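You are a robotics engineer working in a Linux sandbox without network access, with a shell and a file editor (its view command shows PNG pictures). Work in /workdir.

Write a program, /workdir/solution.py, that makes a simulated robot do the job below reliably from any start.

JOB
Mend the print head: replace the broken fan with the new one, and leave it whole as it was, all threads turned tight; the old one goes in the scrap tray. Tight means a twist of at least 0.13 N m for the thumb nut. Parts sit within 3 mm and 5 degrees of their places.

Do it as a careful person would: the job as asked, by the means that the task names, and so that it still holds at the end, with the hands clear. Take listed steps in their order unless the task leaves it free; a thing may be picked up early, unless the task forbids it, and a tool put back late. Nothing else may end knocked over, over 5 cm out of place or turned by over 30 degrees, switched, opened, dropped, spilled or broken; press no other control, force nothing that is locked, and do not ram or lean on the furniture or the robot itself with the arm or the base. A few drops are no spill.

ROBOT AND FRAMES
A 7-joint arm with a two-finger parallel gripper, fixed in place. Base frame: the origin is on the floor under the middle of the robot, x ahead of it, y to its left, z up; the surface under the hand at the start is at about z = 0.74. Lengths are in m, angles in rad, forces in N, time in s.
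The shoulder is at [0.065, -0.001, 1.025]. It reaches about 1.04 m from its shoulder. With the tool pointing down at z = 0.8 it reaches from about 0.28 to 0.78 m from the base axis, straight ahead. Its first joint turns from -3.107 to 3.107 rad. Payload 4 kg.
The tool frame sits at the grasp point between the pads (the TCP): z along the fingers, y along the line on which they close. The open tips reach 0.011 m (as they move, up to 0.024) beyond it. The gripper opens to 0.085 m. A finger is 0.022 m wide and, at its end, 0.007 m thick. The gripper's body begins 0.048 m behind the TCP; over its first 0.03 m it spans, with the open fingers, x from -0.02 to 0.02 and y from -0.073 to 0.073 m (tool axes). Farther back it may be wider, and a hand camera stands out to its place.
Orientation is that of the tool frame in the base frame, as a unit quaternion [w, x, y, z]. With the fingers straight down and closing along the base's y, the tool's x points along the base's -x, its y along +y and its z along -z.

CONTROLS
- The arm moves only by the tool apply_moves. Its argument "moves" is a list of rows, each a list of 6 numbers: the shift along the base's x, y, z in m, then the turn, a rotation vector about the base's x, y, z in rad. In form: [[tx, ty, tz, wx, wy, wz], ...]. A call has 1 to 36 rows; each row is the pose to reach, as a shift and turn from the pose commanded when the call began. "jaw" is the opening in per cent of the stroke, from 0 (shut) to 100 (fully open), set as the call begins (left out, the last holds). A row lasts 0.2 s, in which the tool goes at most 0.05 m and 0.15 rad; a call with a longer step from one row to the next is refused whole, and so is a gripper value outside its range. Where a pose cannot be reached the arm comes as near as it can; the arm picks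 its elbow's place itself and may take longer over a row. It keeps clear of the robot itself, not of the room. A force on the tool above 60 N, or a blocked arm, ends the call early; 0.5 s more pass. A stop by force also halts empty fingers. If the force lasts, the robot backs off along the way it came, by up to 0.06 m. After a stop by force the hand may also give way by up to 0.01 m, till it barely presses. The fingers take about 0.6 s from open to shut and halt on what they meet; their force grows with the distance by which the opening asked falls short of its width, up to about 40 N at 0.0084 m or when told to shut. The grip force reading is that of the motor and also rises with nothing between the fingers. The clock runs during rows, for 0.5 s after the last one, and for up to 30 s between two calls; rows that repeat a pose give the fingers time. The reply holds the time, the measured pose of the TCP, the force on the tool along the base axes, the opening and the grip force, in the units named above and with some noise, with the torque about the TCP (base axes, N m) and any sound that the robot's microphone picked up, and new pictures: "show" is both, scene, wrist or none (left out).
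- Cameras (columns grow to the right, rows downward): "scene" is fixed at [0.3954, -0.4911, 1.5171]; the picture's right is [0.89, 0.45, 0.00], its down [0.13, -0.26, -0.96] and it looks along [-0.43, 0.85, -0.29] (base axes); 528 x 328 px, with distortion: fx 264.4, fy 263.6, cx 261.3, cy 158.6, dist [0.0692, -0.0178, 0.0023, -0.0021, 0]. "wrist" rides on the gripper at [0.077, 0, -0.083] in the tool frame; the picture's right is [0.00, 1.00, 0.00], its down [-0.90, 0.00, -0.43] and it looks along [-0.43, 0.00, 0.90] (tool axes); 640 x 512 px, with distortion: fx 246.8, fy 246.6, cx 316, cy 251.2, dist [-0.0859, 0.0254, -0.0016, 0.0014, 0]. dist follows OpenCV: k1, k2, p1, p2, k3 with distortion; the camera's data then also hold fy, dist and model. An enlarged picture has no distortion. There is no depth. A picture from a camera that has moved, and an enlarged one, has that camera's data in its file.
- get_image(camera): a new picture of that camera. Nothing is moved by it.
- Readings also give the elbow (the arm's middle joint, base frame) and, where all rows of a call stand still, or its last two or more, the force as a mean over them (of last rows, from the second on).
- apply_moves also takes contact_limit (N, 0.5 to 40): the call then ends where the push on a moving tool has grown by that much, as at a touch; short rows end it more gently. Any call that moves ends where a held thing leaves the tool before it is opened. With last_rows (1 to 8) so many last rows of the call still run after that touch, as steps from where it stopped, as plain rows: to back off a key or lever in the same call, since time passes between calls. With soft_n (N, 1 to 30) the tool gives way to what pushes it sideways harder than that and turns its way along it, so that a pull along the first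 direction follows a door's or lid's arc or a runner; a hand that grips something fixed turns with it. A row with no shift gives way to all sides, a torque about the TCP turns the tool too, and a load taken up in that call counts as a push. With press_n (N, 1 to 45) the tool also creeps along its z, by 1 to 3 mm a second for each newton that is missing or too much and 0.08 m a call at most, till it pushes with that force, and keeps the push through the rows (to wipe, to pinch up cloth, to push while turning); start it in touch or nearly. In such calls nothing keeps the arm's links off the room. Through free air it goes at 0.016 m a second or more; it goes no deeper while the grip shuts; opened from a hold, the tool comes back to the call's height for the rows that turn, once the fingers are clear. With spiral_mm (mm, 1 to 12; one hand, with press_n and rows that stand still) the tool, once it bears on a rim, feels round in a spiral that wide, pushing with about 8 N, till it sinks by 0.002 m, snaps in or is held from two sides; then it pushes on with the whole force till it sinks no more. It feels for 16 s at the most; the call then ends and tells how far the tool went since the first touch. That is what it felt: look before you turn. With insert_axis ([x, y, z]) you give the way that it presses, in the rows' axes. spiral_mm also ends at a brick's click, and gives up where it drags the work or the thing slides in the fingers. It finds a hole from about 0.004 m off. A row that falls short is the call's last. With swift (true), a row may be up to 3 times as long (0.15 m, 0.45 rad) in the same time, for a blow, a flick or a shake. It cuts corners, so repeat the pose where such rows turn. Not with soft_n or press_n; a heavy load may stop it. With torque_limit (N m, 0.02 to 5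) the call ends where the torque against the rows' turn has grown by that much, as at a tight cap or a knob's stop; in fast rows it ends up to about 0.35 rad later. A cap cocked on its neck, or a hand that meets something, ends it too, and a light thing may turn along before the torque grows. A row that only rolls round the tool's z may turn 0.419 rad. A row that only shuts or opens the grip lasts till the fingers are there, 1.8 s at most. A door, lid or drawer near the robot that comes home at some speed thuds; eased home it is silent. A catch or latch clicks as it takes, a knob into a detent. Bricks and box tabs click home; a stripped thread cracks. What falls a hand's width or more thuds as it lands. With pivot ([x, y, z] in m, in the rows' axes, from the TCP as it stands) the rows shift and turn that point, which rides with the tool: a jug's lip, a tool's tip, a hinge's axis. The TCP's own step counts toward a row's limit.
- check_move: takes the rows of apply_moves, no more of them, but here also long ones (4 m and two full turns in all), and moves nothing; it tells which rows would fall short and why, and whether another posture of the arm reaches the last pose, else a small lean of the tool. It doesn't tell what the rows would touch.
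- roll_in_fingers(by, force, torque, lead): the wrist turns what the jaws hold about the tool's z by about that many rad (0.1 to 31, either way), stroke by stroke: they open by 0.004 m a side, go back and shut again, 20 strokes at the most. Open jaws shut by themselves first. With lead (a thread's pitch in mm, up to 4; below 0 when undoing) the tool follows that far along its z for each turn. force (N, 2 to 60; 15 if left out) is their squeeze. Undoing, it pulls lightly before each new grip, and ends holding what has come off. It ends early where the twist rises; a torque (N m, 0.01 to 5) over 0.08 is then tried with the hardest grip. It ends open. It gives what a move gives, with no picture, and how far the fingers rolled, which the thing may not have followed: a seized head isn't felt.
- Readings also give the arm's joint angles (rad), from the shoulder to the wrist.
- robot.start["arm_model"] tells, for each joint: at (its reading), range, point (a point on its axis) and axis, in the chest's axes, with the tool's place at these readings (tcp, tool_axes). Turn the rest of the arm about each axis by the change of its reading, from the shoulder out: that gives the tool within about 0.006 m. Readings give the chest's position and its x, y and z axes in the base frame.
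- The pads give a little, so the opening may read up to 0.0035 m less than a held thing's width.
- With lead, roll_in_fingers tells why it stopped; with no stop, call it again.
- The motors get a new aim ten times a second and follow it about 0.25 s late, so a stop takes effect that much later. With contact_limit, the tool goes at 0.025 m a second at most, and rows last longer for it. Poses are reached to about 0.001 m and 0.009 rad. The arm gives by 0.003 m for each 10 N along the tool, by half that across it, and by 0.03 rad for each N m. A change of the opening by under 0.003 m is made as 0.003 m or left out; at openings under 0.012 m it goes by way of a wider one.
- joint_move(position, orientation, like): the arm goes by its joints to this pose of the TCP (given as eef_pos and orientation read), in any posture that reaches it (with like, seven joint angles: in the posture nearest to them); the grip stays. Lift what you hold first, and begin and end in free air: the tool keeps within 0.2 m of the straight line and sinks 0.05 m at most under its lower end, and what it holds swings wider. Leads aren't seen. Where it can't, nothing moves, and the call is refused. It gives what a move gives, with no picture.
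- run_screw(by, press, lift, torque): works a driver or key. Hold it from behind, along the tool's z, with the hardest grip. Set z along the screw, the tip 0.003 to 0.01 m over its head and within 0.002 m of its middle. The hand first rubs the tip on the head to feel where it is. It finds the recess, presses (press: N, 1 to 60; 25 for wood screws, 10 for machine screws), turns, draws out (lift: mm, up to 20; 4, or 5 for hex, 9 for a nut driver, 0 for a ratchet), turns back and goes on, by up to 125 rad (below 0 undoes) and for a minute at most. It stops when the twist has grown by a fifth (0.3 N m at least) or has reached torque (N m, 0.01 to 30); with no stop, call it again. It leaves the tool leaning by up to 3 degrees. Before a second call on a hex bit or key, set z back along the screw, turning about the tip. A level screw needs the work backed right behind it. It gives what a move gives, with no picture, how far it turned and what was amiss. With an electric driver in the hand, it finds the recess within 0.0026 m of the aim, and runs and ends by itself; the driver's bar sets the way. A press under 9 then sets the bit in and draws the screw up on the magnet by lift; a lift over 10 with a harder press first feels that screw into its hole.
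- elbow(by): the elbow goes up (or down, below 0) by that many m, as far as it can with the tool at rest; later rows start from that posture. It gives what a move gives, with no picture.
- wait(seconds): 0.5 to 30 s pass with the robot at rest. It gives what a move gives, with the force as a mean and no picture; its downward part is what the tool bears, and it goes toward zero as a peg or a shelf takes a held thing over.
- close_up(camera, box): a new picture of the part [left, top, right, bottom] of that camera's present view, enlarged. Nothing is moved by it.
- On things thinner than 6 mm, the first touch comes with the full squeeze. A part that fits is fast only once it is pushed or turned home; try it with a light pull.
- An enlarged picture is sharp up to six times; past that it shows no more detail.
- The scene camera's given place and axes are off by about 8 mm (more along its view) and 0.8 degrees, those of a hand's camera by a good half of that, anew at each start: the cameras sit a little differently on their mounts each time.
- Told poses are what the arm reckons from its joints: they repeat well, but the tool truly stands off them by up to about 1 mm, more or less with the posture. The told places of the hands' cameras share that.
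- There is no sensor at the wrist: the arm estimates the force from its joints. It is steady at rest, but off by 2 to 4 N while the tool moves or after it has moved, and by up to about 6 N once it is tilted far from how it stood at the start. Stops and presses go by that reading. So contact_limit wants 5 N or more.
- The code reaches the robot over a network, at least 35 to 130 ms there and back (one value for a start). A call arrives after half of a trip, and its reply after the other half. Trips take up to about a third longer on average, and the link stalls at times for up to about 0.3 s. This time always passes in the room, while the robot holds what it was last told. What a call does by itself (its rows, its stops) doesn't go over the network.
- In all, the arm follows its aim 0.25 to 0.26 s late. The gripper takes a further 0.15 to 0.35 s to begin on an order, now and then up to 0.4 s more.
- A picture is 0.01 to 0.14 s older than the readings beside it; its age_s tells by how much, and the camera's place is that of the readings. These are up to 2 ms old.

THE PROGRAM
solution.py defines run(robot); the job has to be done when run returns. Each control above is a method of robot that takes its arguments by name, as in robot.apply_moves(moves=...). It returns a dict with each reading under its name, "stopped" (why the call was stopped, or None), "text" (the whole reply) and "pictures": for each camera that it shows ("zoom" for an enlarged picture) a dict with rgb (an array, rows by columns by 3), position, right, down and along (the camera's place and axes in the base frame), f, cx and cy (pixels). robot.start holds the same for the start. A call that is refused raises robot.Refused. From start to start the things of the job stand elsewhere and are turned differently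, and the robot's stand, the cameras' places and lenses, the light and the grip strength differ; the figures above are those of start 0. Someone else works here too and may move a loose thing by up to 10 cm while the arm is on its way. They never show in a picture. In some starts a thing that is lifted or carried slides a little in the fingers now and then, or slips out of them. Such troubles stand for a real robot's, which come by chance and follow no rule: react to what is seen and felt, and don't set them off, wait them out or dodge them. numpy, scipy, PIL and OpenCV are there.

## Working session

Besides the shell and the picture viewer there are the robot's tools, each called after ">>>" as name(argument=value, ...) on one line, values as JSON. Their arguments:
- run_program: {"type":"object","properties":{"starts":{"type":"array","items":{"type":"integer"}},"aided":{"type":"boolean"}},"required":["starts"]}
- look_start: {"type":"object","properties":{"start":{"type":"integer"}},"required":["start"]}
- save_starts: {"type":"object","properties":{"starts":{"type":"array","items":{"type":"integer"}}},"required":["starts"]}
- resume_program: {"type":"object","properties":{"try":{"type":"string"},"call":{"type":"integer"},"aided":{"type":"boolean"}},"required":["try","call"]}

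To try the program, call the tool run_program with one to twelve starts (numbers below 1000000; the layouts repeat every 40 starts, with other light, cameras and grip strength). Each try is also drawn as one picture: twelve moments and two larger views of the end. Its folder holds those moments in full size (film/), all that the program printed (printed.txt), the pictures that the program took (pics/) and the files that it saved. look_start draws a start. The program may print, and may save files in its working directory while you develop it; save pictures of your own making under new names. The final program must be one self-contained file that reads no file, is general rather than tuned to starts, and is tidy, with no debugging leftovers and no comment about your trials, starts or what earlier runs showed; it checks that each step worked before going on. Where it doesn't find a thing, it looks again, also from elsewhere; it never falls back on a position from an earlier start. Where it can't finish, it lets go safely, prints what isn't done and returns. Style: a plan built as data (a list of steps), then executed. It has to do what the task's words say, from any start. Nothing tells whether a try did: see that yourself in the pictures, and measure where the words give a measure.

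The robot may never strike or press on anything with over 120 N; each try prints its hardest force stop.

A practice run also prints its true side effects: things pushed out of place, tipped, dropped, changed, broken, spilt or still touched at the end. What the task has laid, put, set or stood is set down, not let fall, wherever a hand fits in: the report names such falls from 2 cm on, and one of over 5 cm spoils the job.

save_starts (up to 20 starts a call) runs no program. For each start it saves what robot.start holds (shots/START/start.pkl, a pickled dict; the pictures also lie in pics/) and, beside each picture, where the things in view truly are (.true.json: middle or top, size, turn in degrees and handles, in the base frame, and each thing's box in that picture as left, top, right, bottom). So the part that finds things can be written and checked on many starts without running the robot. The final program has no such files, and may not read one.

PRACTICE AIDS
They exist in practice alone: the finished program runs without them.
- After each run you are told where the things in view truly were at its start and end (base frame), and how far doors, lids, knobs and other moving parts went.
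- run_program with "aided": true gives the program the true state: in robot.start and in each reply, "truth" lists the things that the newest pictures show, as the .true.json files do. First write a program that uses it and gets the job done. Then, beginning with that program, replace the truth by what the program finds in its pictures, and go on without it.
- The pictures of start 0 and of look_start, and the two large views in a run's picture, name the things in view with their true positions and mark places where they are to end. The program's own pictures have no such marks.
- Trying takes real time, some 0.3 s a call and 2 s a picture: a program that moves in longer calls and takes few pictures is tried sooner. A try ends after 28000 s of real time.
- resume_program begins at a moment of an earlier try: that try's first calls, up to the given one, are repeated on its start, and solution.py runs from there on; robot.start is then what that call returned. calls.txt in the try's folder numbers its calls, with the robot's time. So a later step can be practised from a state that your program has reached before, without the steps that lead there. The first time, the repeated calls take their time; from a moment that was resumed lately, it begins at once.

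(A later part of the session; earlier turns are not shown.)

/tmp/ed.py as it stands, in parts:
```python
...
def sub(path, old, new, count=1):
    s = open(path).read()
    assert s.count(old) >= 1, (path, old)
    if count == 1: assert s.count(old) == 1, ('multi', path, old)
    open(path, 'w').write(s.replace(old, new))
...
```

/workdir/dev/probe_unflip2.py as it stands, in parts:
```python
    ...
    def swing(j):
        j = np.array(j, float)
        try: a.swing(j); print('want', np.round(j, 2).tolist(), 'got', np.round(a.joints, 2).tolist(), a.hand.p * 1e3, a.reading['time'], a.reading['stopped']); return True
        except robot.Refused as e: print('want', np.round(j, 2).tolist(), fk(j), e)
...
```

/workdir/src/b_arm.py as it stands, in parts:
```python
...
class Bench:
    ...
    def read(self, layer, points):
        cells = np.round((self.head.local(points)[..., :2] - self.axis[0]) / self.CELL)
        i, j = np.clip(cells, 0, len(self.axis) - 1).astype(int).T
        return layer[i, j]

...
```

```bash
cd /workdir && grep -n "def unflip" -A 22 src/b_arm.py && grep -n "def swing" -A 24 src/b_arm.py && cat /tmp/ed.py && cat build.sh && wc -l src/*.py
```

```text
189:    def unflip(self):
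190-        """If the wrist has flipped over, turns it back in free air."""
191-        if self.joints[5] > 0:
192-            return
193-        bearing = min(self.easy_yaw(self.hand.p) + np.pi, 1.0)
194-        free = np.r_[self.shoulder[:2], BENCH_HEIGHT + 0.33] + 0.45 * direction(bearing)
195-        self.fly([self.aim + [0, 0, 0.1, 0, 0, 0]])
196-        self.fly([np.r_[free, self.aim[3] - self.joints[6] / 2, 0, 0]])
197-        for joints in np.linspace(self.joints, [bearing, 0.3, 0, 1.4, 0, 1.4, 0], 6)[1:]:
198-            if abs(joints[5]) > 0.3 and self.joints[5] < 0.9:
199-                self.swing(joints)
200-
201-
202-class Eye:
203-    """The wrist camera with the correction of its mount."""
204-
205-    def __init__(self, robot, arm):
206-        self.robot, self.arm = robot, arm
207-        self.mount = np.zeros(6)
208-        self.first = View(robot.start["pictures"]["wrist"], self.mount, [])
209-        self.first_hand = arm.hand
210-
211-    def view(self, picture, blockers):
179:    def swing(self, joints):
180-        """Goes by the joints to a nearby posture."""
181-        model = self.model
182-        tool = Pose(model["tcp"], model["tool_axes"].T)
183-        for k in reversed(range(len(joints))):
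184-            tool = tool.turned(model["axis"][k] * (joints[k] - model["at"][k]), model["point"][k])
185-        x, y, z, w = Rotation.from_matrix(tool.R).as_quat().tolist()
186-        self.adopt(self.robot.joint_move(position=(tool.p + self.chest).tolist(),
187-                                         orientation=[w, x, y, z], like=joints.tolist()))
188-
189-    def unflip(self):
190-        """If the wrist has flipped over, turns it back in free air."""
191-        if self.joints[5] > 0:
192-            return
193-        bearing = min(self.easy_yaw(self.hand.p) + np.pi, 1.0)
194-        free = np.r_[self.shoulder[:2], BENCH_HEIGHT + 0.33] + 0.45 * direction(bearing)
195-        self.fly([self.aim + [0, 0, 0.1, 0, 0, 0]])
196-        self.fly([np.r_[free, self.aim[3] - self.joints[6] / 2, 0, 0]])
197-        for joints in np.linspace(self.joints, [bearing, 0.3, 0, 1.4, 0, 1.4, 0], 6)[1:]:
198-            if abs(joints[5]) > 0.3 and self.joints[5] < 0.9:
199-                self.swing(joints)
200-
201-
202-class Eye:
203-    """The wrist camera with the correction of its mount."""
import re
def sub(path, old, new, count=1):
    s = open(path).read()
    assert s.count(old) >= 1, (path, old)
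    if count == 1: assert s.count(old) == 1, ('multi', path, old)
    open(path, 'w').write(s.replace(old, new))
A, B, C, Z = ('/workdir/src/' + n + '.py' for n in ('a_vision', 'b_arm', 'c_job', 'z_debug'))
#!/bin/bash
# build.sh final | debug
cd /workdir; cat src/a_vision.py src/b_arm.py src/c_job.py > solution.py
[ "$1" = final ] || cat src/z_debug.py $2 >> solution.py
python3 -c "import solution" && wc -l solution.py
  513 src/a_vision.py
  293 src/b_arm.py
  869 src/c_job.py
   99 src/z_debug.py
 1774 total
```

```bash
cd /workdir && python3 - <<'E'
exec(open('/tmp/ed.py').read())
sub(B, """        for joints in np.linspace(self.joints, [bearing, 0.3, 0, 1.4, 0, 1.4, 0], 6)[1:]:
            if abs(joints[5]) > 0.3 and self.joints[5] < 0.9:
                self.swing(joints)
""", """        if self.joints[5] < 0:
            for joints in np.linspace(self.joints, [bearing, 0.3, 0, 1.4, 0, 1.4, 0], 16)[1:]:
                self.swing(joints)
""")
E
cp -r src src_v6; awk 'length>100{print FILENAME": "FNR}' src/*.py; ./build.sh debug; cat src/c_job.py | sed -n 1,450p
```

```text
src/z_debug.py: 23
src/z_debug.py: 24
src/z_debug.py: 25
src/z_debug.py: 26
src/z_debug.py: 35
src/z_debug.py: 36
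src/z_debug.py: 37
src/z_debug.py: 48
src/z_debug.py: 54
src/z_debug.py: 60
src/z_debug.py: 68
src/z_debug.py: 69
src/z_debug.py: 74
src/z_debug.py: 80
src/z_debug.py: 85
1774 solution.py


# --------------------------------------------------------------- the parts

STUD_TOP = 70.7 * MM
THREAD_START = 67.3 * MM
STROKE = np.radians(80)
STROKE_LEAD = 0.8 * MM * STROKE / (2 * np.pi)
NUT_RIDGES = 10
JAW_SLACK = 8 * MM
PITCHES = np.arange(-8, 15) / 10
SURE = 0.6

# A way to grip a part: the frame between the pads, with y along their closing; the width there;
# points of the face that a pad bears on; how far the fingertips go past the frame; the level in
# the part that they stay over, if any; and whether the part can go on the studs when gripped so.
Hold = namedtuple("Hold", "frame width face bite flange proper")
Grasp = namedtuple("Grasp", "hand hold")


def holds(height, size, bite, turns, flange=None, roll=0.0, proper=True):
    length, width, depth = np.array(size) * MM
    face = grid(np.linspace(-0.5, 0.5, 11) * length, [0], np.linspace(-0.5, 0.5, 3) * depth)
    return [Hold(Pose.of(0, 0, height * MM, turn, 0, roll), width, face, bite * MM,
                 flange and flange * MM, proper) for turn in turns]


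SIDES = QUARTER * np.arange(4)
NUT_HOLDS = [*holds(8.5, (0, 19.4, 9), 6.5, np.arange(24) * np.pi / 12),
             *holds(6.5, (9, 13, 9), 6.5, [0], roll=QUARTER, proper=False),
             *holds(6.5, (9, 13, 9), 6.5, [0], roll=-QUARTER, proper=False)]
GUARD_HOLDS = [*holds(10.3, (0, 14.5, 11), 5, SIDES + QUARTER / 2, flange=5.3),
               *holds(2, (44, 50.8, 0), 6, SIDES, proper=False)]
FAN_HOLDS = holds(7.5, (44, 50, 11), 5.5, SIDES)
# Ways to shift a grasp, across the fingers and upward, where its usual place is cramped.
LEEWAYS = grid([0, -5 * MM, 5 * MM], [0], [0, 3 * MM, 6 * MM])
NUT_OPENING = NUT_HOLDS[0].width + JAW_SLACK


class Part:
    """A loose thing: how it is gripped, where it belongs, and where it was last seen.

    turn is the hand's yaw to the head while it takes the part off or puts it on.
    """

    def __init__(self, name, shape, boxes, ways=(), turn=0.0, seat=(0, 0, 0)):
        self.name, self.shape, self.boxes, self.holds, self.turn = name, shape, boxes, ways, turn
        self.seat = Pose.of(*np.array(seat) * MM)
        self.corners = np.vstack([piece.corners for piece in shape.pieces])
        self.pose = None
        self.missing, self.tumbled, self.balked = True, False, False

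    def place(self, pose):
        self.pose, self.missing = pose, False
        self.tumbled = pose.tilt > 0.15

    def lose(self, pose):
        self.pose, self.missing, self.tumbled = pose, True, True

    def bottom(self, pose):
        return pose(self.corners)[:, 2].min()


class Scene:
    """What is known of the bench, the head and the loose parts."""

    def __init__(self):
        self.head = self.bench = None
        self.held = self.hold = self.grip = None
        self.parts = {part.name: part for part in (
            Part("front nut", NUT, NUT_BOXES, NUT_HOLDS, QUARTER, (-20, -20, 63)),
            Part("rear nut", NUT, NUT_BOXES, NUT_HOLDS, QUARTER, (20, 20, 63)),
            Part("guard", GUARD, GUARD_BOXES, GUARD_HOLDS, QUARTER / 2, (0, 0, 59)),
            Part("broken fan", OLD_FAN, FAN_BOXES, FAN_HOLDS, QUARTER, (0, 0, 44)),
            Part("new fan", NEW_FAN, FAN_BOXES, FAN_HOLDS, QUARTER, (0, 0, 44)),
            Part("scrap tray", TRAY, TRAY_BOXES))}
        self.tray = self.parts["scrap tray"]

    def seat(self, part):
        return self.head * part.seat

    def lift(self, part):
        """How high a part stands over its seat."""
        return part.pose.p[2] - self.seat(part).p[2]

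    def on_studs(self, part):
        return (part is not self.held and not part.missing and not part.tumbled
                and apart(part.pose.p, self.seat(part).p) < 3 * MM)

    def in_tray(self, part):
        if part is self.held or part.missing or self.tray.missing:
            return False
        corners = self.tray.pose.local(part.pose(part.corners))
        return (abs(corners) < np.array([62, 52, 30]) * MM).all()

    def others(self, part):
        return [other for other in self.parts.values()
                if other not in (part, self.held) and not other.missing]

    def solids(self, part=None):
        """Everything on the bench but a part, as poses with boxes."""
        loose = [(other.pose, other.boxes) for other in self.others(part)]
        return [(self.head, HEAD_BOXES), *loose]

    def headroom(self, points):
        """How far points have to rise to pass safely over everything."""
        skyline = np.full(len(points), self.head.p[2] + 33 * MM)
        for pose, boxes in self.solids():
            for corners in pose(box_points(boxes, 2)).reshape(-1, 8, 3):
                middle = corners.mean(0)
                aside = apart(points, middle) - apart(corners, middle).max() - 10 * MM
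                skyline = np.maximum(skyline, corners[:, 2].max() + 10 * MM - aside.clip(0))
        return max(0.0, (skyline - points[:, 2]).max())

    def clearance(self, points, part, floor):
        """How near points come to anything but a part that rises over a floor."""
        distances = [self.bench.read(self.bench.headway, points) + 0.4 * (points[:, 2] - floor)]
        for pose, boxes in self.solids(part):
            tall = pose(box_points(boxes, 2))[:, 2].reshape(-1, 8).max(1) > floor + 2 * MM
            distances += list(gaps(boxes[tall], pose.local(points)))
        return np.min(distances)

    def rests(self, part, pose):
        """Whether a part at a pose would neither hang in the air nor be sunk in something."""
        def gap(points):
            return min(points[:, 2].min() - self.head.p[2], *(
                gaps(boxes, other.local(points)).min() for other, boxes in self.solids(part)))

        return gap(pose(box_points(part.boxes))) < 4 * MM and gap(pose(part.corners)) > -4 * MM

    def landing(self, part, eye, point):
        """The first place on the line of sight to a point at which a part could rest."""
        line = np.linspace(point, eye, 300)
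        feet = line - UP * part.shape.centre[2]
        solid = np.any([gaps(boxes, pose.local(feet)).min(0) < 0
                        for pose, boxes in self.solids(part)], axis=0)
        return line[np.flatnonzero(solid).max(initial=0)]

    def could_lie(self, part, eye, point):
        """Whether a point is on the bench, and the part's twin is not in line with it."""
        sight = (point - eye) / np.linalg.norm(point - eye)
        ring = point + 1.8 * part.shape.radius * np.array(
            [direction(k * np.pi / 8) for k in range(16)])
        on_bench = (self.bench.read(self.bench.inland, point) > 0
                    or self.bench.read(self.bench.bare, ring).mean() > 0.4)
        twins = [np.linalg.norm(np.cross(other.pose(other.shape.centre) - eye, sight))
                 for other in self.others(part) if other.boxes is part.boxes]
        return on_bench and all(offset > 0.8 * part.shape.radius for offset in twins)

    def free_spot(self, part, elbow_room, shoulder, reach):
        """The bare place within reach that is nearest to the head and has room round a part."""
        bench = self.bench
        points, room = bench.points[bench.bare.ravel()], bench.room[bench.bare]
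        for other in self.others(part):
            room = np.minimum(room, apart(points, other.pose.p) - 1.2 * other.shape.radius)
        lack = (part.shape.radius + elbow_room - room).clip(0)
        exposure = (0.09 - bench.inland[bench.bare]).clip(0)
        stretch = (apart(points, shoulder) - reach).clip(0)
        return points[np.argmin(apart(points, self.head.p) + 20 * (lack + stretch) + 3 * exposure)]


class Lookout(Scene):
    """Moves the hand over the bench and finds the things on it."""

    def __init__(self, robot):
        super().__init__()
        self.robot = robot
        self.arm = Arm(robot)
        self.eye = Eye(robot, self.arm)
        self.jaw_offsets = [0.0]

    def work_yaw(self, turn, period=np.pi):
        """The easiest yaw of the hand that stands at that turn to the head."""
        return nearest(self.head.yaw + turn, self.arm.easy_yaw(self.head.p), period)

    def bulk(self, opening=None):
        """Points of the hand, and of what it holds, in the hand's frame."""
        points = [hand_points(self.arm.width), hand_points(opening or self.arm.width)]
        return np.vstack(points + ([self.grip(box_points(self.held.boxes))] if self.held else []))

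    def travel(self, goal, opening=None):
        """Goes to a pose by a way that clears the head and whatever lies on the bench."""
        self.arm.unflip()
        self.arm.keep_elbow_up()
        start, end = self.arm.aim, self.arm.state(goal)
        count = max(apart(start[:3], end[:3]) / 0.024, abs(end - start)[3:].max() / 0.25)
        way = np.array([self.arm.eased(state) for state in np.linspace(start, end, 2 + int(count))])
        if self.head:
            bulk = self.bulk(opening)
            way[:, 2] += [self.headroom(pose_at(state)(bulk)) for state in way]
        self.arm.fly([*way, end], step=0.035 if self.held else 0.045, opening=opening)
        self.check_hold()

    def look_at(self, point, height, yaw=None, ahead=0.04, pitch=0.0):
        """Goes to where the camera has a point in plain view."""
        yaw = self.arm.easy_yaw(point) if yaw is None else yaw
        pose = self.arm.leaned(Pose.of(*point, yaw, pitch) * Pose.of(ahead, 0, height), point)
        opening = None if self.held else 0.085
        if self.head:
            pose = pose.raised(self.headroom(pose(self.bulk(opening))))
        self.travel(pose, opening)

    def load(self):
        """The held part as something that blocks the camera's sight."""
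        if not self.held:
            return []
        return [(self.arm.hand * self.grip, self.held.boxes + np.tile([-5 * MM, 5 * MM], 3))]

    def check_hold(self):
        if self.held and self.arm.width < self.hold.width / 3:
            raise Trouble(f"the {self.held.name} slipped out of the fingers")

    # ---- the head and the bench

    def sight_head(self, guess, slack):
        """The head's pose in an enlarged picture, or None, and that picture."""
        blockers = [(guess, HEAD_BOXES[2:]), (guess, STACK_BOXES)]
        view = self.eye.zoom(guess(HEAD.centre), HEAD.radius, blockers)
        turns = [guess.turned(UP * angle, guess.p) for angle in spread(3 * slack, 0.03)]
        start = seek(view, HEAD, turns, flat_grid(slack, search_step(HEAD) / 2))
        match = fit([view], HEAD, start, STANDING)
        return (match.pose if match.share > SURE else None), view

    def find_head(self):
        """Sweeps the bench, keeping out from under the mast at the robot's left."""
        foot = np.r_[self.arm.shoulder[:2], BENCH_HEIGHT]
        points = [foot + reach * direction(bearing) for reach in (0.52, 0.6)
                  for bearing in (1.0, 0.5, 0.0, -0.5, -1.0)]
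        for point in sorted(points, key=lambda point: apart(point, self.arm.hand.p)):
            self.look_at(point, 0.34)
            view = self.eye.wide()
            ground = np.median(view.image, axis=(0, 1))
            places = blobs(view, HEAD, BENCH_HEIGHT + HEAD.centre[2], ground)
            for guess in candidates(view, HEAD, places[:12])[:3]:
                self.head, _ = self.sight_head(guess, 0.012)
                if self.head:
                    self.look_at(self.head.p, 0.34)
                    self.bench = Bench(self.head, [view, self.eye.wide()], self.arm.shoulder)
                    return
        raise Failure("the print head is not to be found")

    def measure_head(self):
        """Looks at the head from all round, which tells its pose and the camera's mount."""
        sightings = []
        for turn, height, ahead, pitch in ((0, 0.18, 0.03, 0), (1.5, 0.13, 0.03, 0),
                                           (0.8, 0.12, 0.05, 0), (0, 0.13, 0.02, 0.3),
                                           (-0.8, 0.12, 0.05, 0), (-1.5, 0.14, 0.04, -0.2)):
            for part in self.parts.values():
                if part.holds and part.name != "new fan":
                    part.place(self.seat(part))
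            self.look_at(self.head.p, height, self.work_yaw(0, QUARTER) + turn, ahead, pitch)
            pose, view = self.sight_head(self.head, 0.014 if len(sightings) < 2 else 0.007)
            if pose:
                sightings.append((view.told, view.camera.inverse() * pose))
                self.head, error = self.eye.calibrate(sightings, pose)
        if len(sightings) < 5 or error > 1.2 * MM:
            raise Trouble("the views of the head do not agree")

    def map_bench(self, wanted=()):
        views = []
        for middle in self.bench.halves():
            self.look_at(middle, 0.3)
            views.append(self.eye.wide(self.load()))
            for part in wanted:
                if part.missing:
                    self.spot_upright(part, views[-1])
        self.bench = Bench(self.head, views, self.arm.shoulder)

    def survey(self, *names):
        wanted = [self.parts[name] for name in names]
        self.map_bench(wanted)
        for part in wanted:
            self.find(part)

    # ---- parts whose place is roughly known

    def measure(self, part, guess, slack):
        """A part's pose near a guess from an enlarged picture, or None if it isn't there."""
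        shape = part.shape
        centre = guess(shape.centre)
        blockers = self.load() + (self.solids(part) if part.tumbled else [])
        view = self.eye.zoom(centre, 1.3 * shape.radius + slack + 8 * MM, blockers)
        angles = headings(shape) - headings(shape)[len(headings(shape)) // 2]
        turns = [guess.turned(UP * angle, centre) for angle in angles]
        found = seek(view, shape, turns, flat_grid(slack, search_step(shape) / 2))
        match = best_fit(view, shape, [(1.0, guess), (0.9, found)], LYING)
        return match.pose if match.share > SURE else None

    def measure_on_studs(self, part):
        """The pose of a part that is on the studs, at whatever height, or None if it isn't."""
        shape = part.shape
        guess = Pose.of(*self.seat(part).p[:2], part.pose.p[2], part.pose.yaw)
        view = self.eye.zoom(guess(shape.centre), 1.3 * shape.radius + 12 * MM)
        start = seek(view, shape, [guess], grid([0], [0], spread(6 * MM, MM)))
        match = fit([view], shape, start, SEATED if shape.symmetry else THREADED)
        return match.pose.upright() if match.share > SURE and match.pose.tilt < 0.1 else None

    def confirm(self, part, slack=9 * MM):
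        """Measures a part afresh from where the hand is. Tells if it is still there."""
        seated = self.on_studs(part)
        pose = self.measure_on_studs(part) if seated else self.measure(part, part.pose, slack)
        if pose:
            part.place(pose)
        elif seated:
            part.lose(part.pose)
        else:
            part.missing = True
        return not part.missing

    def measure_grip(self):
        """Measures how the held part sits in the fingers. Tells if it could be made out."""
        shape, hand = self.held.shape, self.arm.hand
        guess, tips = hand * self.grip, hand([0, 0, -0.018])
        view = self.eye.zoom(guess(shape.centre) - UP * 3 * MM, 1.3 * shape.radius + 12 * MM)
        swings = spread(0.3, 0.06) if shape.symmetry else [0.0]
        spins = spread(0.12, 0.12) if shape is GUARD else [0.0]
        poses = [guess.turned(guess.R[:, 2] * spin, guess.p).turned(hand.R[:, 1] * swing, tips)
                 for swing in swings for spin in spins]
        starts = [(1.0, guess)]
        for trust, slack in ((0.95, 0.0), (0.8, 6 * MM)):
            shifts = grid(spread(slack, 1.5 * MM), [0], np.arange(-12, 8) * MM) @ hand.R.T
            starts.append((trust, seek(view, shape, poses, shifts)))
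        match = best_fit(view, shape, starts, HELD, hand.R)
        if match.share > SURE:
            self.grip = hand.inverse() * match.pose
            self.jaw_offsets.append(self.grip(shape.centre)[1])
        return match.share > SURE

    # ---- parts whose place is not known

    def places(self, part, view):
        """Places of a wide picture at which a part may be."""
        level = self.head.p[2] + part.shape.centre[2]
        places = blobs(view, part.shape, level, self.bench.mat)
        if part.tumbled:
            places = [self.landing(part, view.camera.p, place) for place in places]
        return [place for place in places if self.could_lie(part, view.camera.p, place)]

    def spot_upright(self, part, view):
        for guess in candidates(view, part.shape, self.places(part, view)[:24])[:3]:
            pose = self.measure(part, guess, 6 * MM)
            if pose:
                part.place(pose)
                return

    def spot_tumbled(self, part, view):
        shape, places, glimpses = part.shape, self.places(part, view)[:24], []
        likely = [pose(shape.centre) for pose in candidates(view, shape, places)[:3]]
        likely += [place for place in places[:5]
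                   if all(apart(place, other) > 0.3 * shape.radius for other in likely)]
        for place in likely:
            close = self.eye.zoom(place, 1.5 * shape.radius + 15 * MM, self.solids(part))
            glimpses.append((close, glimpse(close, shape, place)))
        for close, matches in sorted(glimpses, key=lambda entry: -entry[1][0].merit)[:3]:
            if part.missing and matches[0].share > 0.5:
                self.examine(part, close, [match.pose for match in matches])

    def examine(self, part, view, poses):
        """Tells from further views in which of the poses, and how high, a part lies."""
        def credit(match):
            resting = 1 if self.rests(part, match.pose) else 0.6
            return match.merit * resting + 4 * (match.pose.tilt < 0.1)

        shape, views = part.shape, [view]
        centre = poses[0](shape.centre)
        for turn in (-1.3, 1.3):
            self.look_at(centre, 0.08, self.arm.easy_yaw(centre) + turn, ahead=0)
            views.append(self.eye.zoom(centre, 1.5 * shape.radius + 15 * MM, self.solids(part)))
        match = max(triangulate(views, shape, poses), key=credit)
        if 0.45 < match.share < 0.8:
            match = max([match, *rummage(views, shape, match.pose(shape.centre))], key=credit)
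        centre = match.pose(shape.centre)
        if (match.share > SURE and match.merit > 0.38 * usual_samples(shape)
                and self.could_lie(part, centre + UP, centre)):
            part.place(settled(match.pose, shape, self.head.p[2]))

    def lookouts(self, part):
        """Where to look for a part (point, height, turn), starting at its last place."""
        if part.pose is not None:
            for height, turn in ((0.22, 0), (0.17, 1.2)):
                yield np.r_[part.pose.p[:2], self.head.p[2]], height, turn
        for turn in (0, -1.2, 1.2):
            for middle in self.bench.halves():
                yield middle, 0.26, turn
            yield self.head.p, 0.17, turn

    def find(self, part):
        """Searches the bench for a part if it is missing."""
        for point, height, turn in self.lookouts(part):
            if not part.missing:
                return
            self.look_at(point, height, self.arm.easy_yaw(point) + turn)
            view = self.eye.wide(self.load())
            if part.tumbled:
                self.spot_tumbled(part, view)
            else:
                self.spot_upright(part, view)
                part.tumbled = part.missing and part is not self.tray
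        if part.missing:
            raise Failure(f"the {part.name} is not to be found")


class Handler(Lookout):
    """Picks parts up, however they lie, and sets them down."""

    def __init__(self, robot):
        super().__init__(robot)
        self.shunned = []

    def gripping(self, pose, hold, pitch=0.0):
        """The hand's pose for a hold on a part, with the fingers closing level or nearly so."""
        frame = pose * hold.frame
        roll = np.arcsin(np.clip(frame.R[2, 1], -1, 1))
        offset = Pose.of(0, -np.median(self.jaw_offsets), tip_depth(hold.width) - hold.bite)
        return Pose.of(*frame.p, frame.yaw, 0, roll) * Pose.of(pitch=pitch) * offset

    def drawbacks(self, part, hand, points, floor):
        """What speaks against a pose of the open hand at a part, apart from the pitch."""
        room = self.clearance(hand(points), part, floor)
        detour = abs(nearest(hand.yaw - self.work_yaw(part.turn), 0))
        failures = sum(apart(hand.p, old.p) < 0.015 and np.trace(hand.R.T @ old.R) > 2.8
                       for old in self.shunned)
        return (np.interp(room / MM, [-4, 0, 1.5, 4, 15], [20, 6, 1.2, 0.3, 0])
                + 0.03 * detour + 1.5 * failures)

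    def grasps(self, part):
        """The feasible grasps of a lying part, each with the cost of setting the part upright."""
        pose, floor = part.pose, part.bottom(part.pose)
        for hold in part.holds:
            square = self.gripping(pose, hold)
            if abs(square.R[2, 1]) > 0.45:
                continue
            ahead, aside, up = pose.R[:, 2] @ square.R
            lean = np.arctan2(ahead, up)
            points = hand_points(hold.width + JAW_SLACK)
            for pitch in (*PITCHES, np.clip(lean, PITCHES[0], PITCHES[-1])):
                hand = start = self.gripping(pose, hold, pitch)
                if hold.flange:
                    sunk = hold.flange - pose.local(hand(points))[:, 2].min()
                    hand = hand.shifted(pose.R[:, 2] * max(sunk, 0))
                hand = hand.raised(max(floor + 2 * MM - hand(points)[:, 2].min(), 0))
                shallow = np.linalg.norm(hand.p - start.p)
                outcomes = (lean - pitch + PITCHES + np.pi) % (2 * np.pi) - np.pi
                left = np.hypot(abs(outcomes).min(), aside)
                regrip = not hold.proper or abs(lean - pitch) + abs(aside) > 0.1
                cost = 0.5 * regrip + 2 * left + 0.2 * abs(pitch) + abs(square.R[2, 1])
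                for leeway in LEEWAYS if self.arm.reaches(hand) else ():
                    moved = hand.shifted(direction(hand.yaw) * leeway[0] + UP * leeway[2])
                    x, _, z = moved.local((pose * hold.frame)(hold.face)).T
                    if ((abs(x) < 8 * MM) & (z + tip_depth(hold.width) > 3.5 * MM)).any():
```

>>> run_program(starts=[40,41,42,43,44,45,46,47,48,49,50,51])

```text
start 40: the program ran to its end; ended at 936 s after 525 calls; force stops 0; side effects: none; picture: runs/035_start40/film.png
truly, at the start (base frame, m): new fan middle [0.258, 0.414, 0.747], turned -24.0 degrees; fan guard middle [0.41, 0.354, 0.807], turned -45.0 degrees; thumb nut middle [0.382, 0.354, 0.809], turned -45.0 degrees; thumb nut middle [0.438, 0.354, 0.809], turned -45.0 degrees; broken fan middle [0.41, 0.354, 0.791], turned -45.0 degrees; scrap tray top [0.195, 0.61, 0.744], turned -85.0 degrees; scrap tray middle [0.195, 0.61, 0.754], turned -85.0 degrees
truly, at the end (base frame, m): new fan middle [0.41, 0.354, 0.791], turned -45.0 degrees; fan guard middle [0.41, 0.353, 0.807], turned -45.0 degrees; thumb nut middle [0.382, 0.354, 0.809], turned -130.0 degrees; thumb nut middle [0.438, 0.354, 0.809], turned -135.0 degrees; broken fan middle [0.195, 0.611, 0.751], turned -114.0 degrees; scrap tray top [0.195, 0.61, 0.744], turned -85.0 degrees; print head leaflet middle [0.527, 0.615, 0.873], turned -33.0 degrees; scrap tray middle [0.195, 0.61, 0.754], turned -85.0 degrees
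[525] The print head is mended.

start 41: the program ran to its end; ended at 1022 s after 612 calls; force stops 0; side effects: none; picture: runs/035_start41/film.png
truly, at the start (base frame, m): new fan middle [0.287, 0.683, 0.747], turned 49.0 degrees; fan guard middle [0.587, 0.389, 0.807], turned -45.0 degrees; thumb nut middle [0.558, 0.389, 0.809], turned -45.0 degrees; thumb nut middle [0.615, 0.389, 0.809], turned -45.0 degrees; broken fan middle [0.587, 0.389, 0.791], turned -45.0 degrees; scrap tray top [0.397, 0.603, 0.744], turned 46.0 degrees; scrap tray middle [0.397, 0.603, 0.754], turned 46.0 degrees
truly, at the end (base frame, m): new fan middle [0.587, 0.39, 0.791], turned -45.0 degrees; fan guard middle [0.587, 0.388, 0.807], turned -45.0 degrees; thumb nut middle [0.558, 0.389, 0.809], turned -42.0 degrees; thumb nut middle [0.615, 0.389, 0.809], turned -148.0 degrees; broken fan middle [0.396, 0.603, 0.751], turned -97.0 degrees; scrap tray top [0.397, 0.603, 0.744], turned 46.0 degrees; scrap tray middle [0.397, 0.603, 0.754], turned 46.0 degrees; print head leaflet middle [0.592, 0.75, 0.873], turned -32.0 degrees
[612] The print head is mended.

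start 42: the program ran to its end; ended at 926 s after 462 calls; force stops 0; side effects: none; picture: runs/035_start42/film.png
truly, at the start (base frame, m): new fan middle [0.068, 0.623, 0.747], turned 37.0 degrees; fan guard middle [0.445, 0.389, 0.807], turned -45.0 degrees; thumb nut middle [0.417, 0.389, 0.809], turned -45.0 degrees; thumb nut middle [0.474, 0.389, 0.809], turned -45.0 degrees; broken fan middle [0.445, 0.389, 0.791], turned -45.0 degrees; scrap tray top [0.27, 0.571, 0.744], turned 58.0 degrees; scrap tray middle [0.27, 0.571, 0.754], turned 58.0 degrees
truly, at the end (base frame, m): new fan middle [0.446, 0.39, 0.791], turned 45.0 degrees; fan guard middle [0.446, 0.388, 0.807], turned -45.0 degrees; thumb nut middle [0.417, 0.389, 0.809], turned -139.0 degrees; thumb nut middle [0.474, 0.389, 0.809], turned -40.0 degrees; broken fan middle [0.27, 0.571, 0.751], turned 23.0 degrees; scrap tray top [0.27, 0.571, 0.744], turned 58.0 degrees; scrap tray middle [0.27, 0.571, 0.754], turned 58.0 degrees; print head leaflet middle [0.46, 0.758, 0.873], turned -41.0 degrees
[462] The print head is mended.

start 43: the program ran to its end; ended at 1002 s after 565 calls; force stops 0; side effects: none; picture: runs/035_start43/film.png
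truly, at the start (base frame, m): new fan middle [0.349, 0.444, 0.747], turned 157.0 degrees; fan guard middle [0.622, 0.283, 0.807], turned -45.0 degrees; thumb nut middle [0.594, 0.283, 0.809], turned -45.0 degrees; thumb nut middle [0.651, 0.283, 0.809], turned -45.0 degrees; broken fan middle [0.622, 0.283, 0.791], turned -45.0 degrees; scrap tray top [0.449, 0.544, 0.744], turned 9.0 degrees; scrap tray middle [0.449, 0.544, 0.754], turned 9.0 degrees
truly, at the end (base frame, m): new fan middle [0.623, 0.283, 0.791], turned 135.0 degrees; fan guard middle [0.623, 0.282, 0.807], turned -46.0 degrees; thumb nut middle [0.594, 0.283, 0.809], turned -133.0 degrees; thumb nut middle [0.651, 0.283, 0.809], turned -166.0 degrees; broken fan middle [0.45, 0.545, 0.751], turned -28.0 degrees; scrap tray top [0.449, 0.544, 0.744], turned 9.0 degrees; scrap tray middle [0.449, 0.544, 0.754], turned 9.0 degrees; print head leaflet middle [0.675, 0.637, 0.873], turned -51.0 degrees
[565] The print head is mended.

start 44: the program ran to its end; ended at 1030 s after 551 calls; force stops 0; side effects: none; picture: runs/035_start44/film.png
truly, at the start (base frame, m): new fan middle [0.302, 0.487, 0.747], turned 58.0 degrees; fan guard middle [0.41, 0.354, 0.807], turned -45.0 degrees; thumb nut middle [0.382, 0.354, 0.809], turned -45.0 degrees; thumb nut middle [0.438, 0.354, 0.809], turned -45.0 degrees; broken fan middle [0.41, 0.354, 0.791], turned -45.0 degrees; scrap tray top [0.143, 0.692, 0.744], turned 134.0 degrees; print head leaflet middle [0.414, 0.705, 0.873], turned -41.0 degrees
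truly, at the end (base frame, m): new fan middle [0.41, 0.354, 0.791], turned 45.0 degrees; fan guard middle [0.41, 0.353, 0.807], turned -45.0 degrees; thumb nut middle [0.382, 0.354, 0.809], turned -26.0 degrees; thumb nut middle [0.438, 0.354, 0.809], turned -106.0 degrees; broken fan middle [0.142, 0.691, 0.751], turned -80.0 degrees; scrap tray top [0.143, 0.692, 0.744], turned 134.0 degrees; print head leaflet middle [0.414, 0.705, 0.873], turned -41.0 degrees
[551] The print head is mended.

start 45: the program ran to its end; ended at 936 s after 491 calls; force stops 0; side effects: none; picture: runs/035_start45/film.png
truly, at the start (base frame, m): new fan middle [0.277, 0.551, 0.747], turned -41.0 degrees; fan guard middle [0.551, 0.283, 0.807], turned -45.0 degrees; thumb nut middle [0.523, 0.283, 0.809], turned -45.0 degrees; thumb nut middle [0.58, 0.283, 0.809], turned -45.0 degrees; broken fan middle [0.551, 0.283, 0.791], turned -45.0 degrees; scrap tray top [0.443, 0.456, 0.744], turned 61.0 degrees; scrap tray middle [0.443, 0.456, 0.754], turned 61.0 degrees
truly, at the end (base frame, m): new fan middle [0.552, 0.283, 0.791], turned -45.0 degrees; fan guard middle [0.552, 0.282, 0.807], turned -45.0 degrees; thumb nut middle [0.523, 0.283, 0.809], turned -100.0 degrees; thumb nut middle [0.58, 0.283, 0.809], turned -26.0 degrees; broken fan middle [0.446, 0.457, 0.751], turned 24.0 degrees; scrap tray top [0.443, 0.456, 0.744], turned 61.0 degrees; scrap tray middle [0.443, 0.456, 0.754], turned 61.0 degrees
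[491] The print head is mended.

start 46: the program ran to its end; ended at 986 s after 538 calls; force stops 0; side effects: none; picture: runs/035_start46/film.png
truly, at the start (base frame, m): new fan middle [0.25, 0.734, 0.747], turned -145.0 degrees; fan guard middle [0.481, 0.354, 0.807], turned -45.0 degrees; thumb nut middle [0.452, 0.354, 0.809], turned -45.0 degrees; thumb nut middle [0.509, 0.354, 0.809], turned -45.0 degrees; broken fan middle [0.481, 0.354, 0.791], turned -45.0 degrees; scrap tray top [0.195, 0.6, 0.744], turned 158.0 degrees; scrap tray middle [0.195, 0.6, 0.754], turned 158.0 degrees
truly, at the end (base frame, m): new fan middle [0.481, 0.354, 0.791], turned -135.0 degrees; fan guard middle [0.48, 0.354, 0.807], turned -46.0 degrees; thumb nut middle [0.452, 0.354, 0.809], turned -25.0 degrees; thumb nut middle [0.509, 0.354, 0.809], turned -127.0 degrees; broken fan middle [0.195, 0.601, 0.751], turned 7.0 degrees; scrap tray top [0.195, 0.6, 0.744], turned 158.0 degrees; print head leaflet middle [0.581, 0.639, 0.873], turned -57.0 degrees; scrap tray middle [0.195, 0.6, 0.754], turned 158.0 degrees
[266] put the fan guard back: the guard does not sit flat on the head
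[538] The print head is mended.

start 47: the program ran to its end; ended at 1019 s after 588 calls; force stops 0; side effects: none; picture: runs/035_start47/film.png
truly, at the start (base frame, m): new fan middle [0.271, 0.608, 0.747], turned -66.0 degrees; fan guard middle [0.622, 0.354, 0.807], turned -45.0 degrees; thumb nut middle [0.594, 0.354, 0.809], turned -45.0 degrees; thumb nut middle [0.651, 0.354, 0.809], turned -45.0 degrees; broken fan middle [0.622, 0.354, 0.791], turned -45.0 degrees; scrap tray top [0.531, 0.544, 0.744], turned 65.0 degrees
truly, at the end (base frame, m): new fan middle [0.623, 0.354, 0.791], turned -45.0 degrees; fan guard middle [0.622, 0.354, 0.807], turned -45.0 degrees; thumb nut middle [0.594, 0.354, 0.809], turned 71.0 degrees; thumb nut middle [0.651, 0.354, 0.809], turned -116.0 degrees; broken fan middle [0.532, 0.545, 0.751], turned -79.0 degrees; scrap tray top [0.531, 0.544, 0.744], turned 65.0 degrees; scrap tray middle [0.531, 0.544, 0.754], turned 65.0 degrees
[588] The print head is mended.

start 48: the program ran to its end; ended at 1277 s after 722 calls; force stops 0; side effects: none; picture: runs/035_start48/film.png
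truly, at the start (base frame, m): new fan middle [0.25, 0.394, 0.747], turned 25.0 degrees; fan guard middle [0.445, 0.318, 0.807], turned -45.0 degrees; thumb nut middle [0.417, 0.318, 0.809], turned -45.0 degrees; thumb nut middle [0.474, 0.318, 0.809], turned -45.0 degrees; broken fan middle [0.445, 0.318, 0.791], turned -45.0 degrees; scrap tray top [0.185, 0.535, 0.744], turned 149.0 degrees; scrap tray middle [0.185, 0.535, 0.754], turned 149.0 degrees; print head leaflet middle [0.518, 0.625, 0.873], turned -41.0 degrees
truly, at the end (base frame, m): new fan middle [0.446, 0.319, 0.791], turned -45.0 degrees; fan guard middle [0.446, 0.318, 0.807], turned 45.0 degrees; thumb nut middle [0.417, 0.318, 0.809], turned -147.0 degrees; thumb nut middle [0.474, 0.318, 0.809], turned 88.0 degrees; broken fan middle [0.185, 0.535, 0.751], turned -62.0 degrees; scrap tray top [0.185, 0.535, 0.744], turned 149.0 degrees; scrap tray middle [0.185, 0.535, 0.754], turned 149.0 degrees; print head leaflet middle [0.518, 0.625, 0.873], turned -41.0 degrees
[165] take off the rear thumb nut: stopped in row 3: the held thing left the tool; the commanded pose is now the measured one
[245] put the fan guard back: the guard did not come up in the fingers
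[375] screw on the rear thumb nut: the rear nut does not catch the thread
[387] screw on the rear thumb nut: the rear nut does not catch the thread
[400] screw on the rear thumb nut: the rear nut does not catch the thread
[411] screw on the rear thumb nut: the rear nut does not catch the thread
[444] screw on the rear thumb nut: the rear nut did not run down its stud
[722] The print head is mended.

start 49: the program ran to its end; ended at 969 s after 524 calls; force stops 0; side effects: none; picture: runs/035_start49/film.png
truly, at the start (base frame, m): new fan middle [0.469, 0.316, 0.747], turned 90.0 degrees; fan guard middle [0.54, -0.09, 0.807], turned -90.0 degrees; thumb nut middle [0.52, -0.07, 0.809], turned -90.0 degrees; thumb nut middle [0.56, -0.11, 0.809], turned -90.0 degrees; broken fan middle [0.54, -0.09, 0.791], turned -90.0 degrees; scrap tray top [0.617, 0.156, 0.744], turned -165.0 degrees
truly, at the end (base frame, m): new fan middle [0.54, -0.091, 0.791], turned 90.0 degrees; fan guard middle [0.54, -0.091, 0.807], turned -90.0 degrees; thumb nut middle [0.52, -0.07, 0.809], turned -72.0 degrees; thumb nut middle [0.56, -0.11, 0.809], turned 27.0 degrees; broken fan middle [0.618, 0.156, 0.751], turned -21.0 degrees; scrap tray top [0.617, 0.156, 0.744], turned -165.0 degrees; scrap tray middle [0.617, 0.156, 0.754], turned -165.0 degrees; print head leaflet middle [0.826, 0.137, 0.873], turned -85.0 degrees
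[524] The print head is mended.

start 50: the program ran to its end; ended at 957 s after 542 calls; force stops 0; side effects: none; picture: runs/035_start50/film.png
truly, at the start (base frame, m): new fan middle [0.553, 0.467, 0.747], turned -75.0 degrees; fan guard middle [0.622, 0.354, 0.807], turned -45.0 degrees; thumb nut middle [0.594, 0.354, 0.809], turned -45.0 degrees; thumb nut middle [0.65, 0.354, 0.809], turned -45.0 degrees; broken fan middle [0.622, 0.354, 0.791], turned -45.0 degrees; scrap tray top [0.364, 0.632, 0.744], turned -149.0 degrees; scrap tray middle [0.364, 0.632, 0.754], turned -149.0 degrees
truly, at the end (base frame, m): new fan middle [0.622, 0.354, 0.791], turned -135.0 degrees; fan guard middle [0.622, 0.353, 0.807], turned -46.0 degrees; thumb nut middle [0.594, 0.354, 0.809], turned -42.0 degrees; thumb nut middle [0.65, 0.354, 0.809], turned -1.0 degrees; broken fan middle [0.364, 0.633, 0.751], turned -113.0 degrees; scrap tray top [0.364, 0.632, 0.744], turned -149.0 degrees; print head leaflet middle [0.629, 0.664, 0.873], turned -50.0 degrees; scrap tray middle [0.364, 0.632, 0.754], turned -149.0 degrees
[542] The print head is mended.

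start 51: the program ran to its end; ended at 999 s after 588 calls; force stops 0; side effects: none; picture: runs/035_start51/film.png
truly, at the start (base frame, m): new fan middle [0.191, 0.677, 0.747], turned -148.0 degrees; fan guard middle [0.516, 0.318, 0.807], turned -45.0 degrees; thumb nut middle [0.488, 0.318, 0.809], turned -45.0 degrees; thumb nut middle [0.544, 0.318, 0.809], turned -45.0 degrees; broken fan middle [0.516, 0.318, 0.791], turned -45.0 degrees; scrap tray top [0.298, 0.542, 0.744], turned 58.0 degrees
truly, at the end (base frame, m): new fan middle [0.516, 0.318, 0.791], turned 135.0 degrees; fan guard middle [0.516, 0.318, 0.807], turned -46.0 degrees; thumb nut middle [0.488, 0.318, 0.809], turned -131.0 degrees; thumb nut middle [0.544, 0.318, 0.809], turned -132.0 degrees; broken fan middle [0.299, 0.542, 0.751], turned 24.0 degrees; scrap tray top [0.298, 0.542, 0.744], turned 58.0 degrees; scrap tray middle [0.298, 0.542, 0.754], turned 58.0 degrees; print head leaflet middle [0.535, 0.695, 0.873], turned -45.0 degrees
[588] The print head is mended.
```

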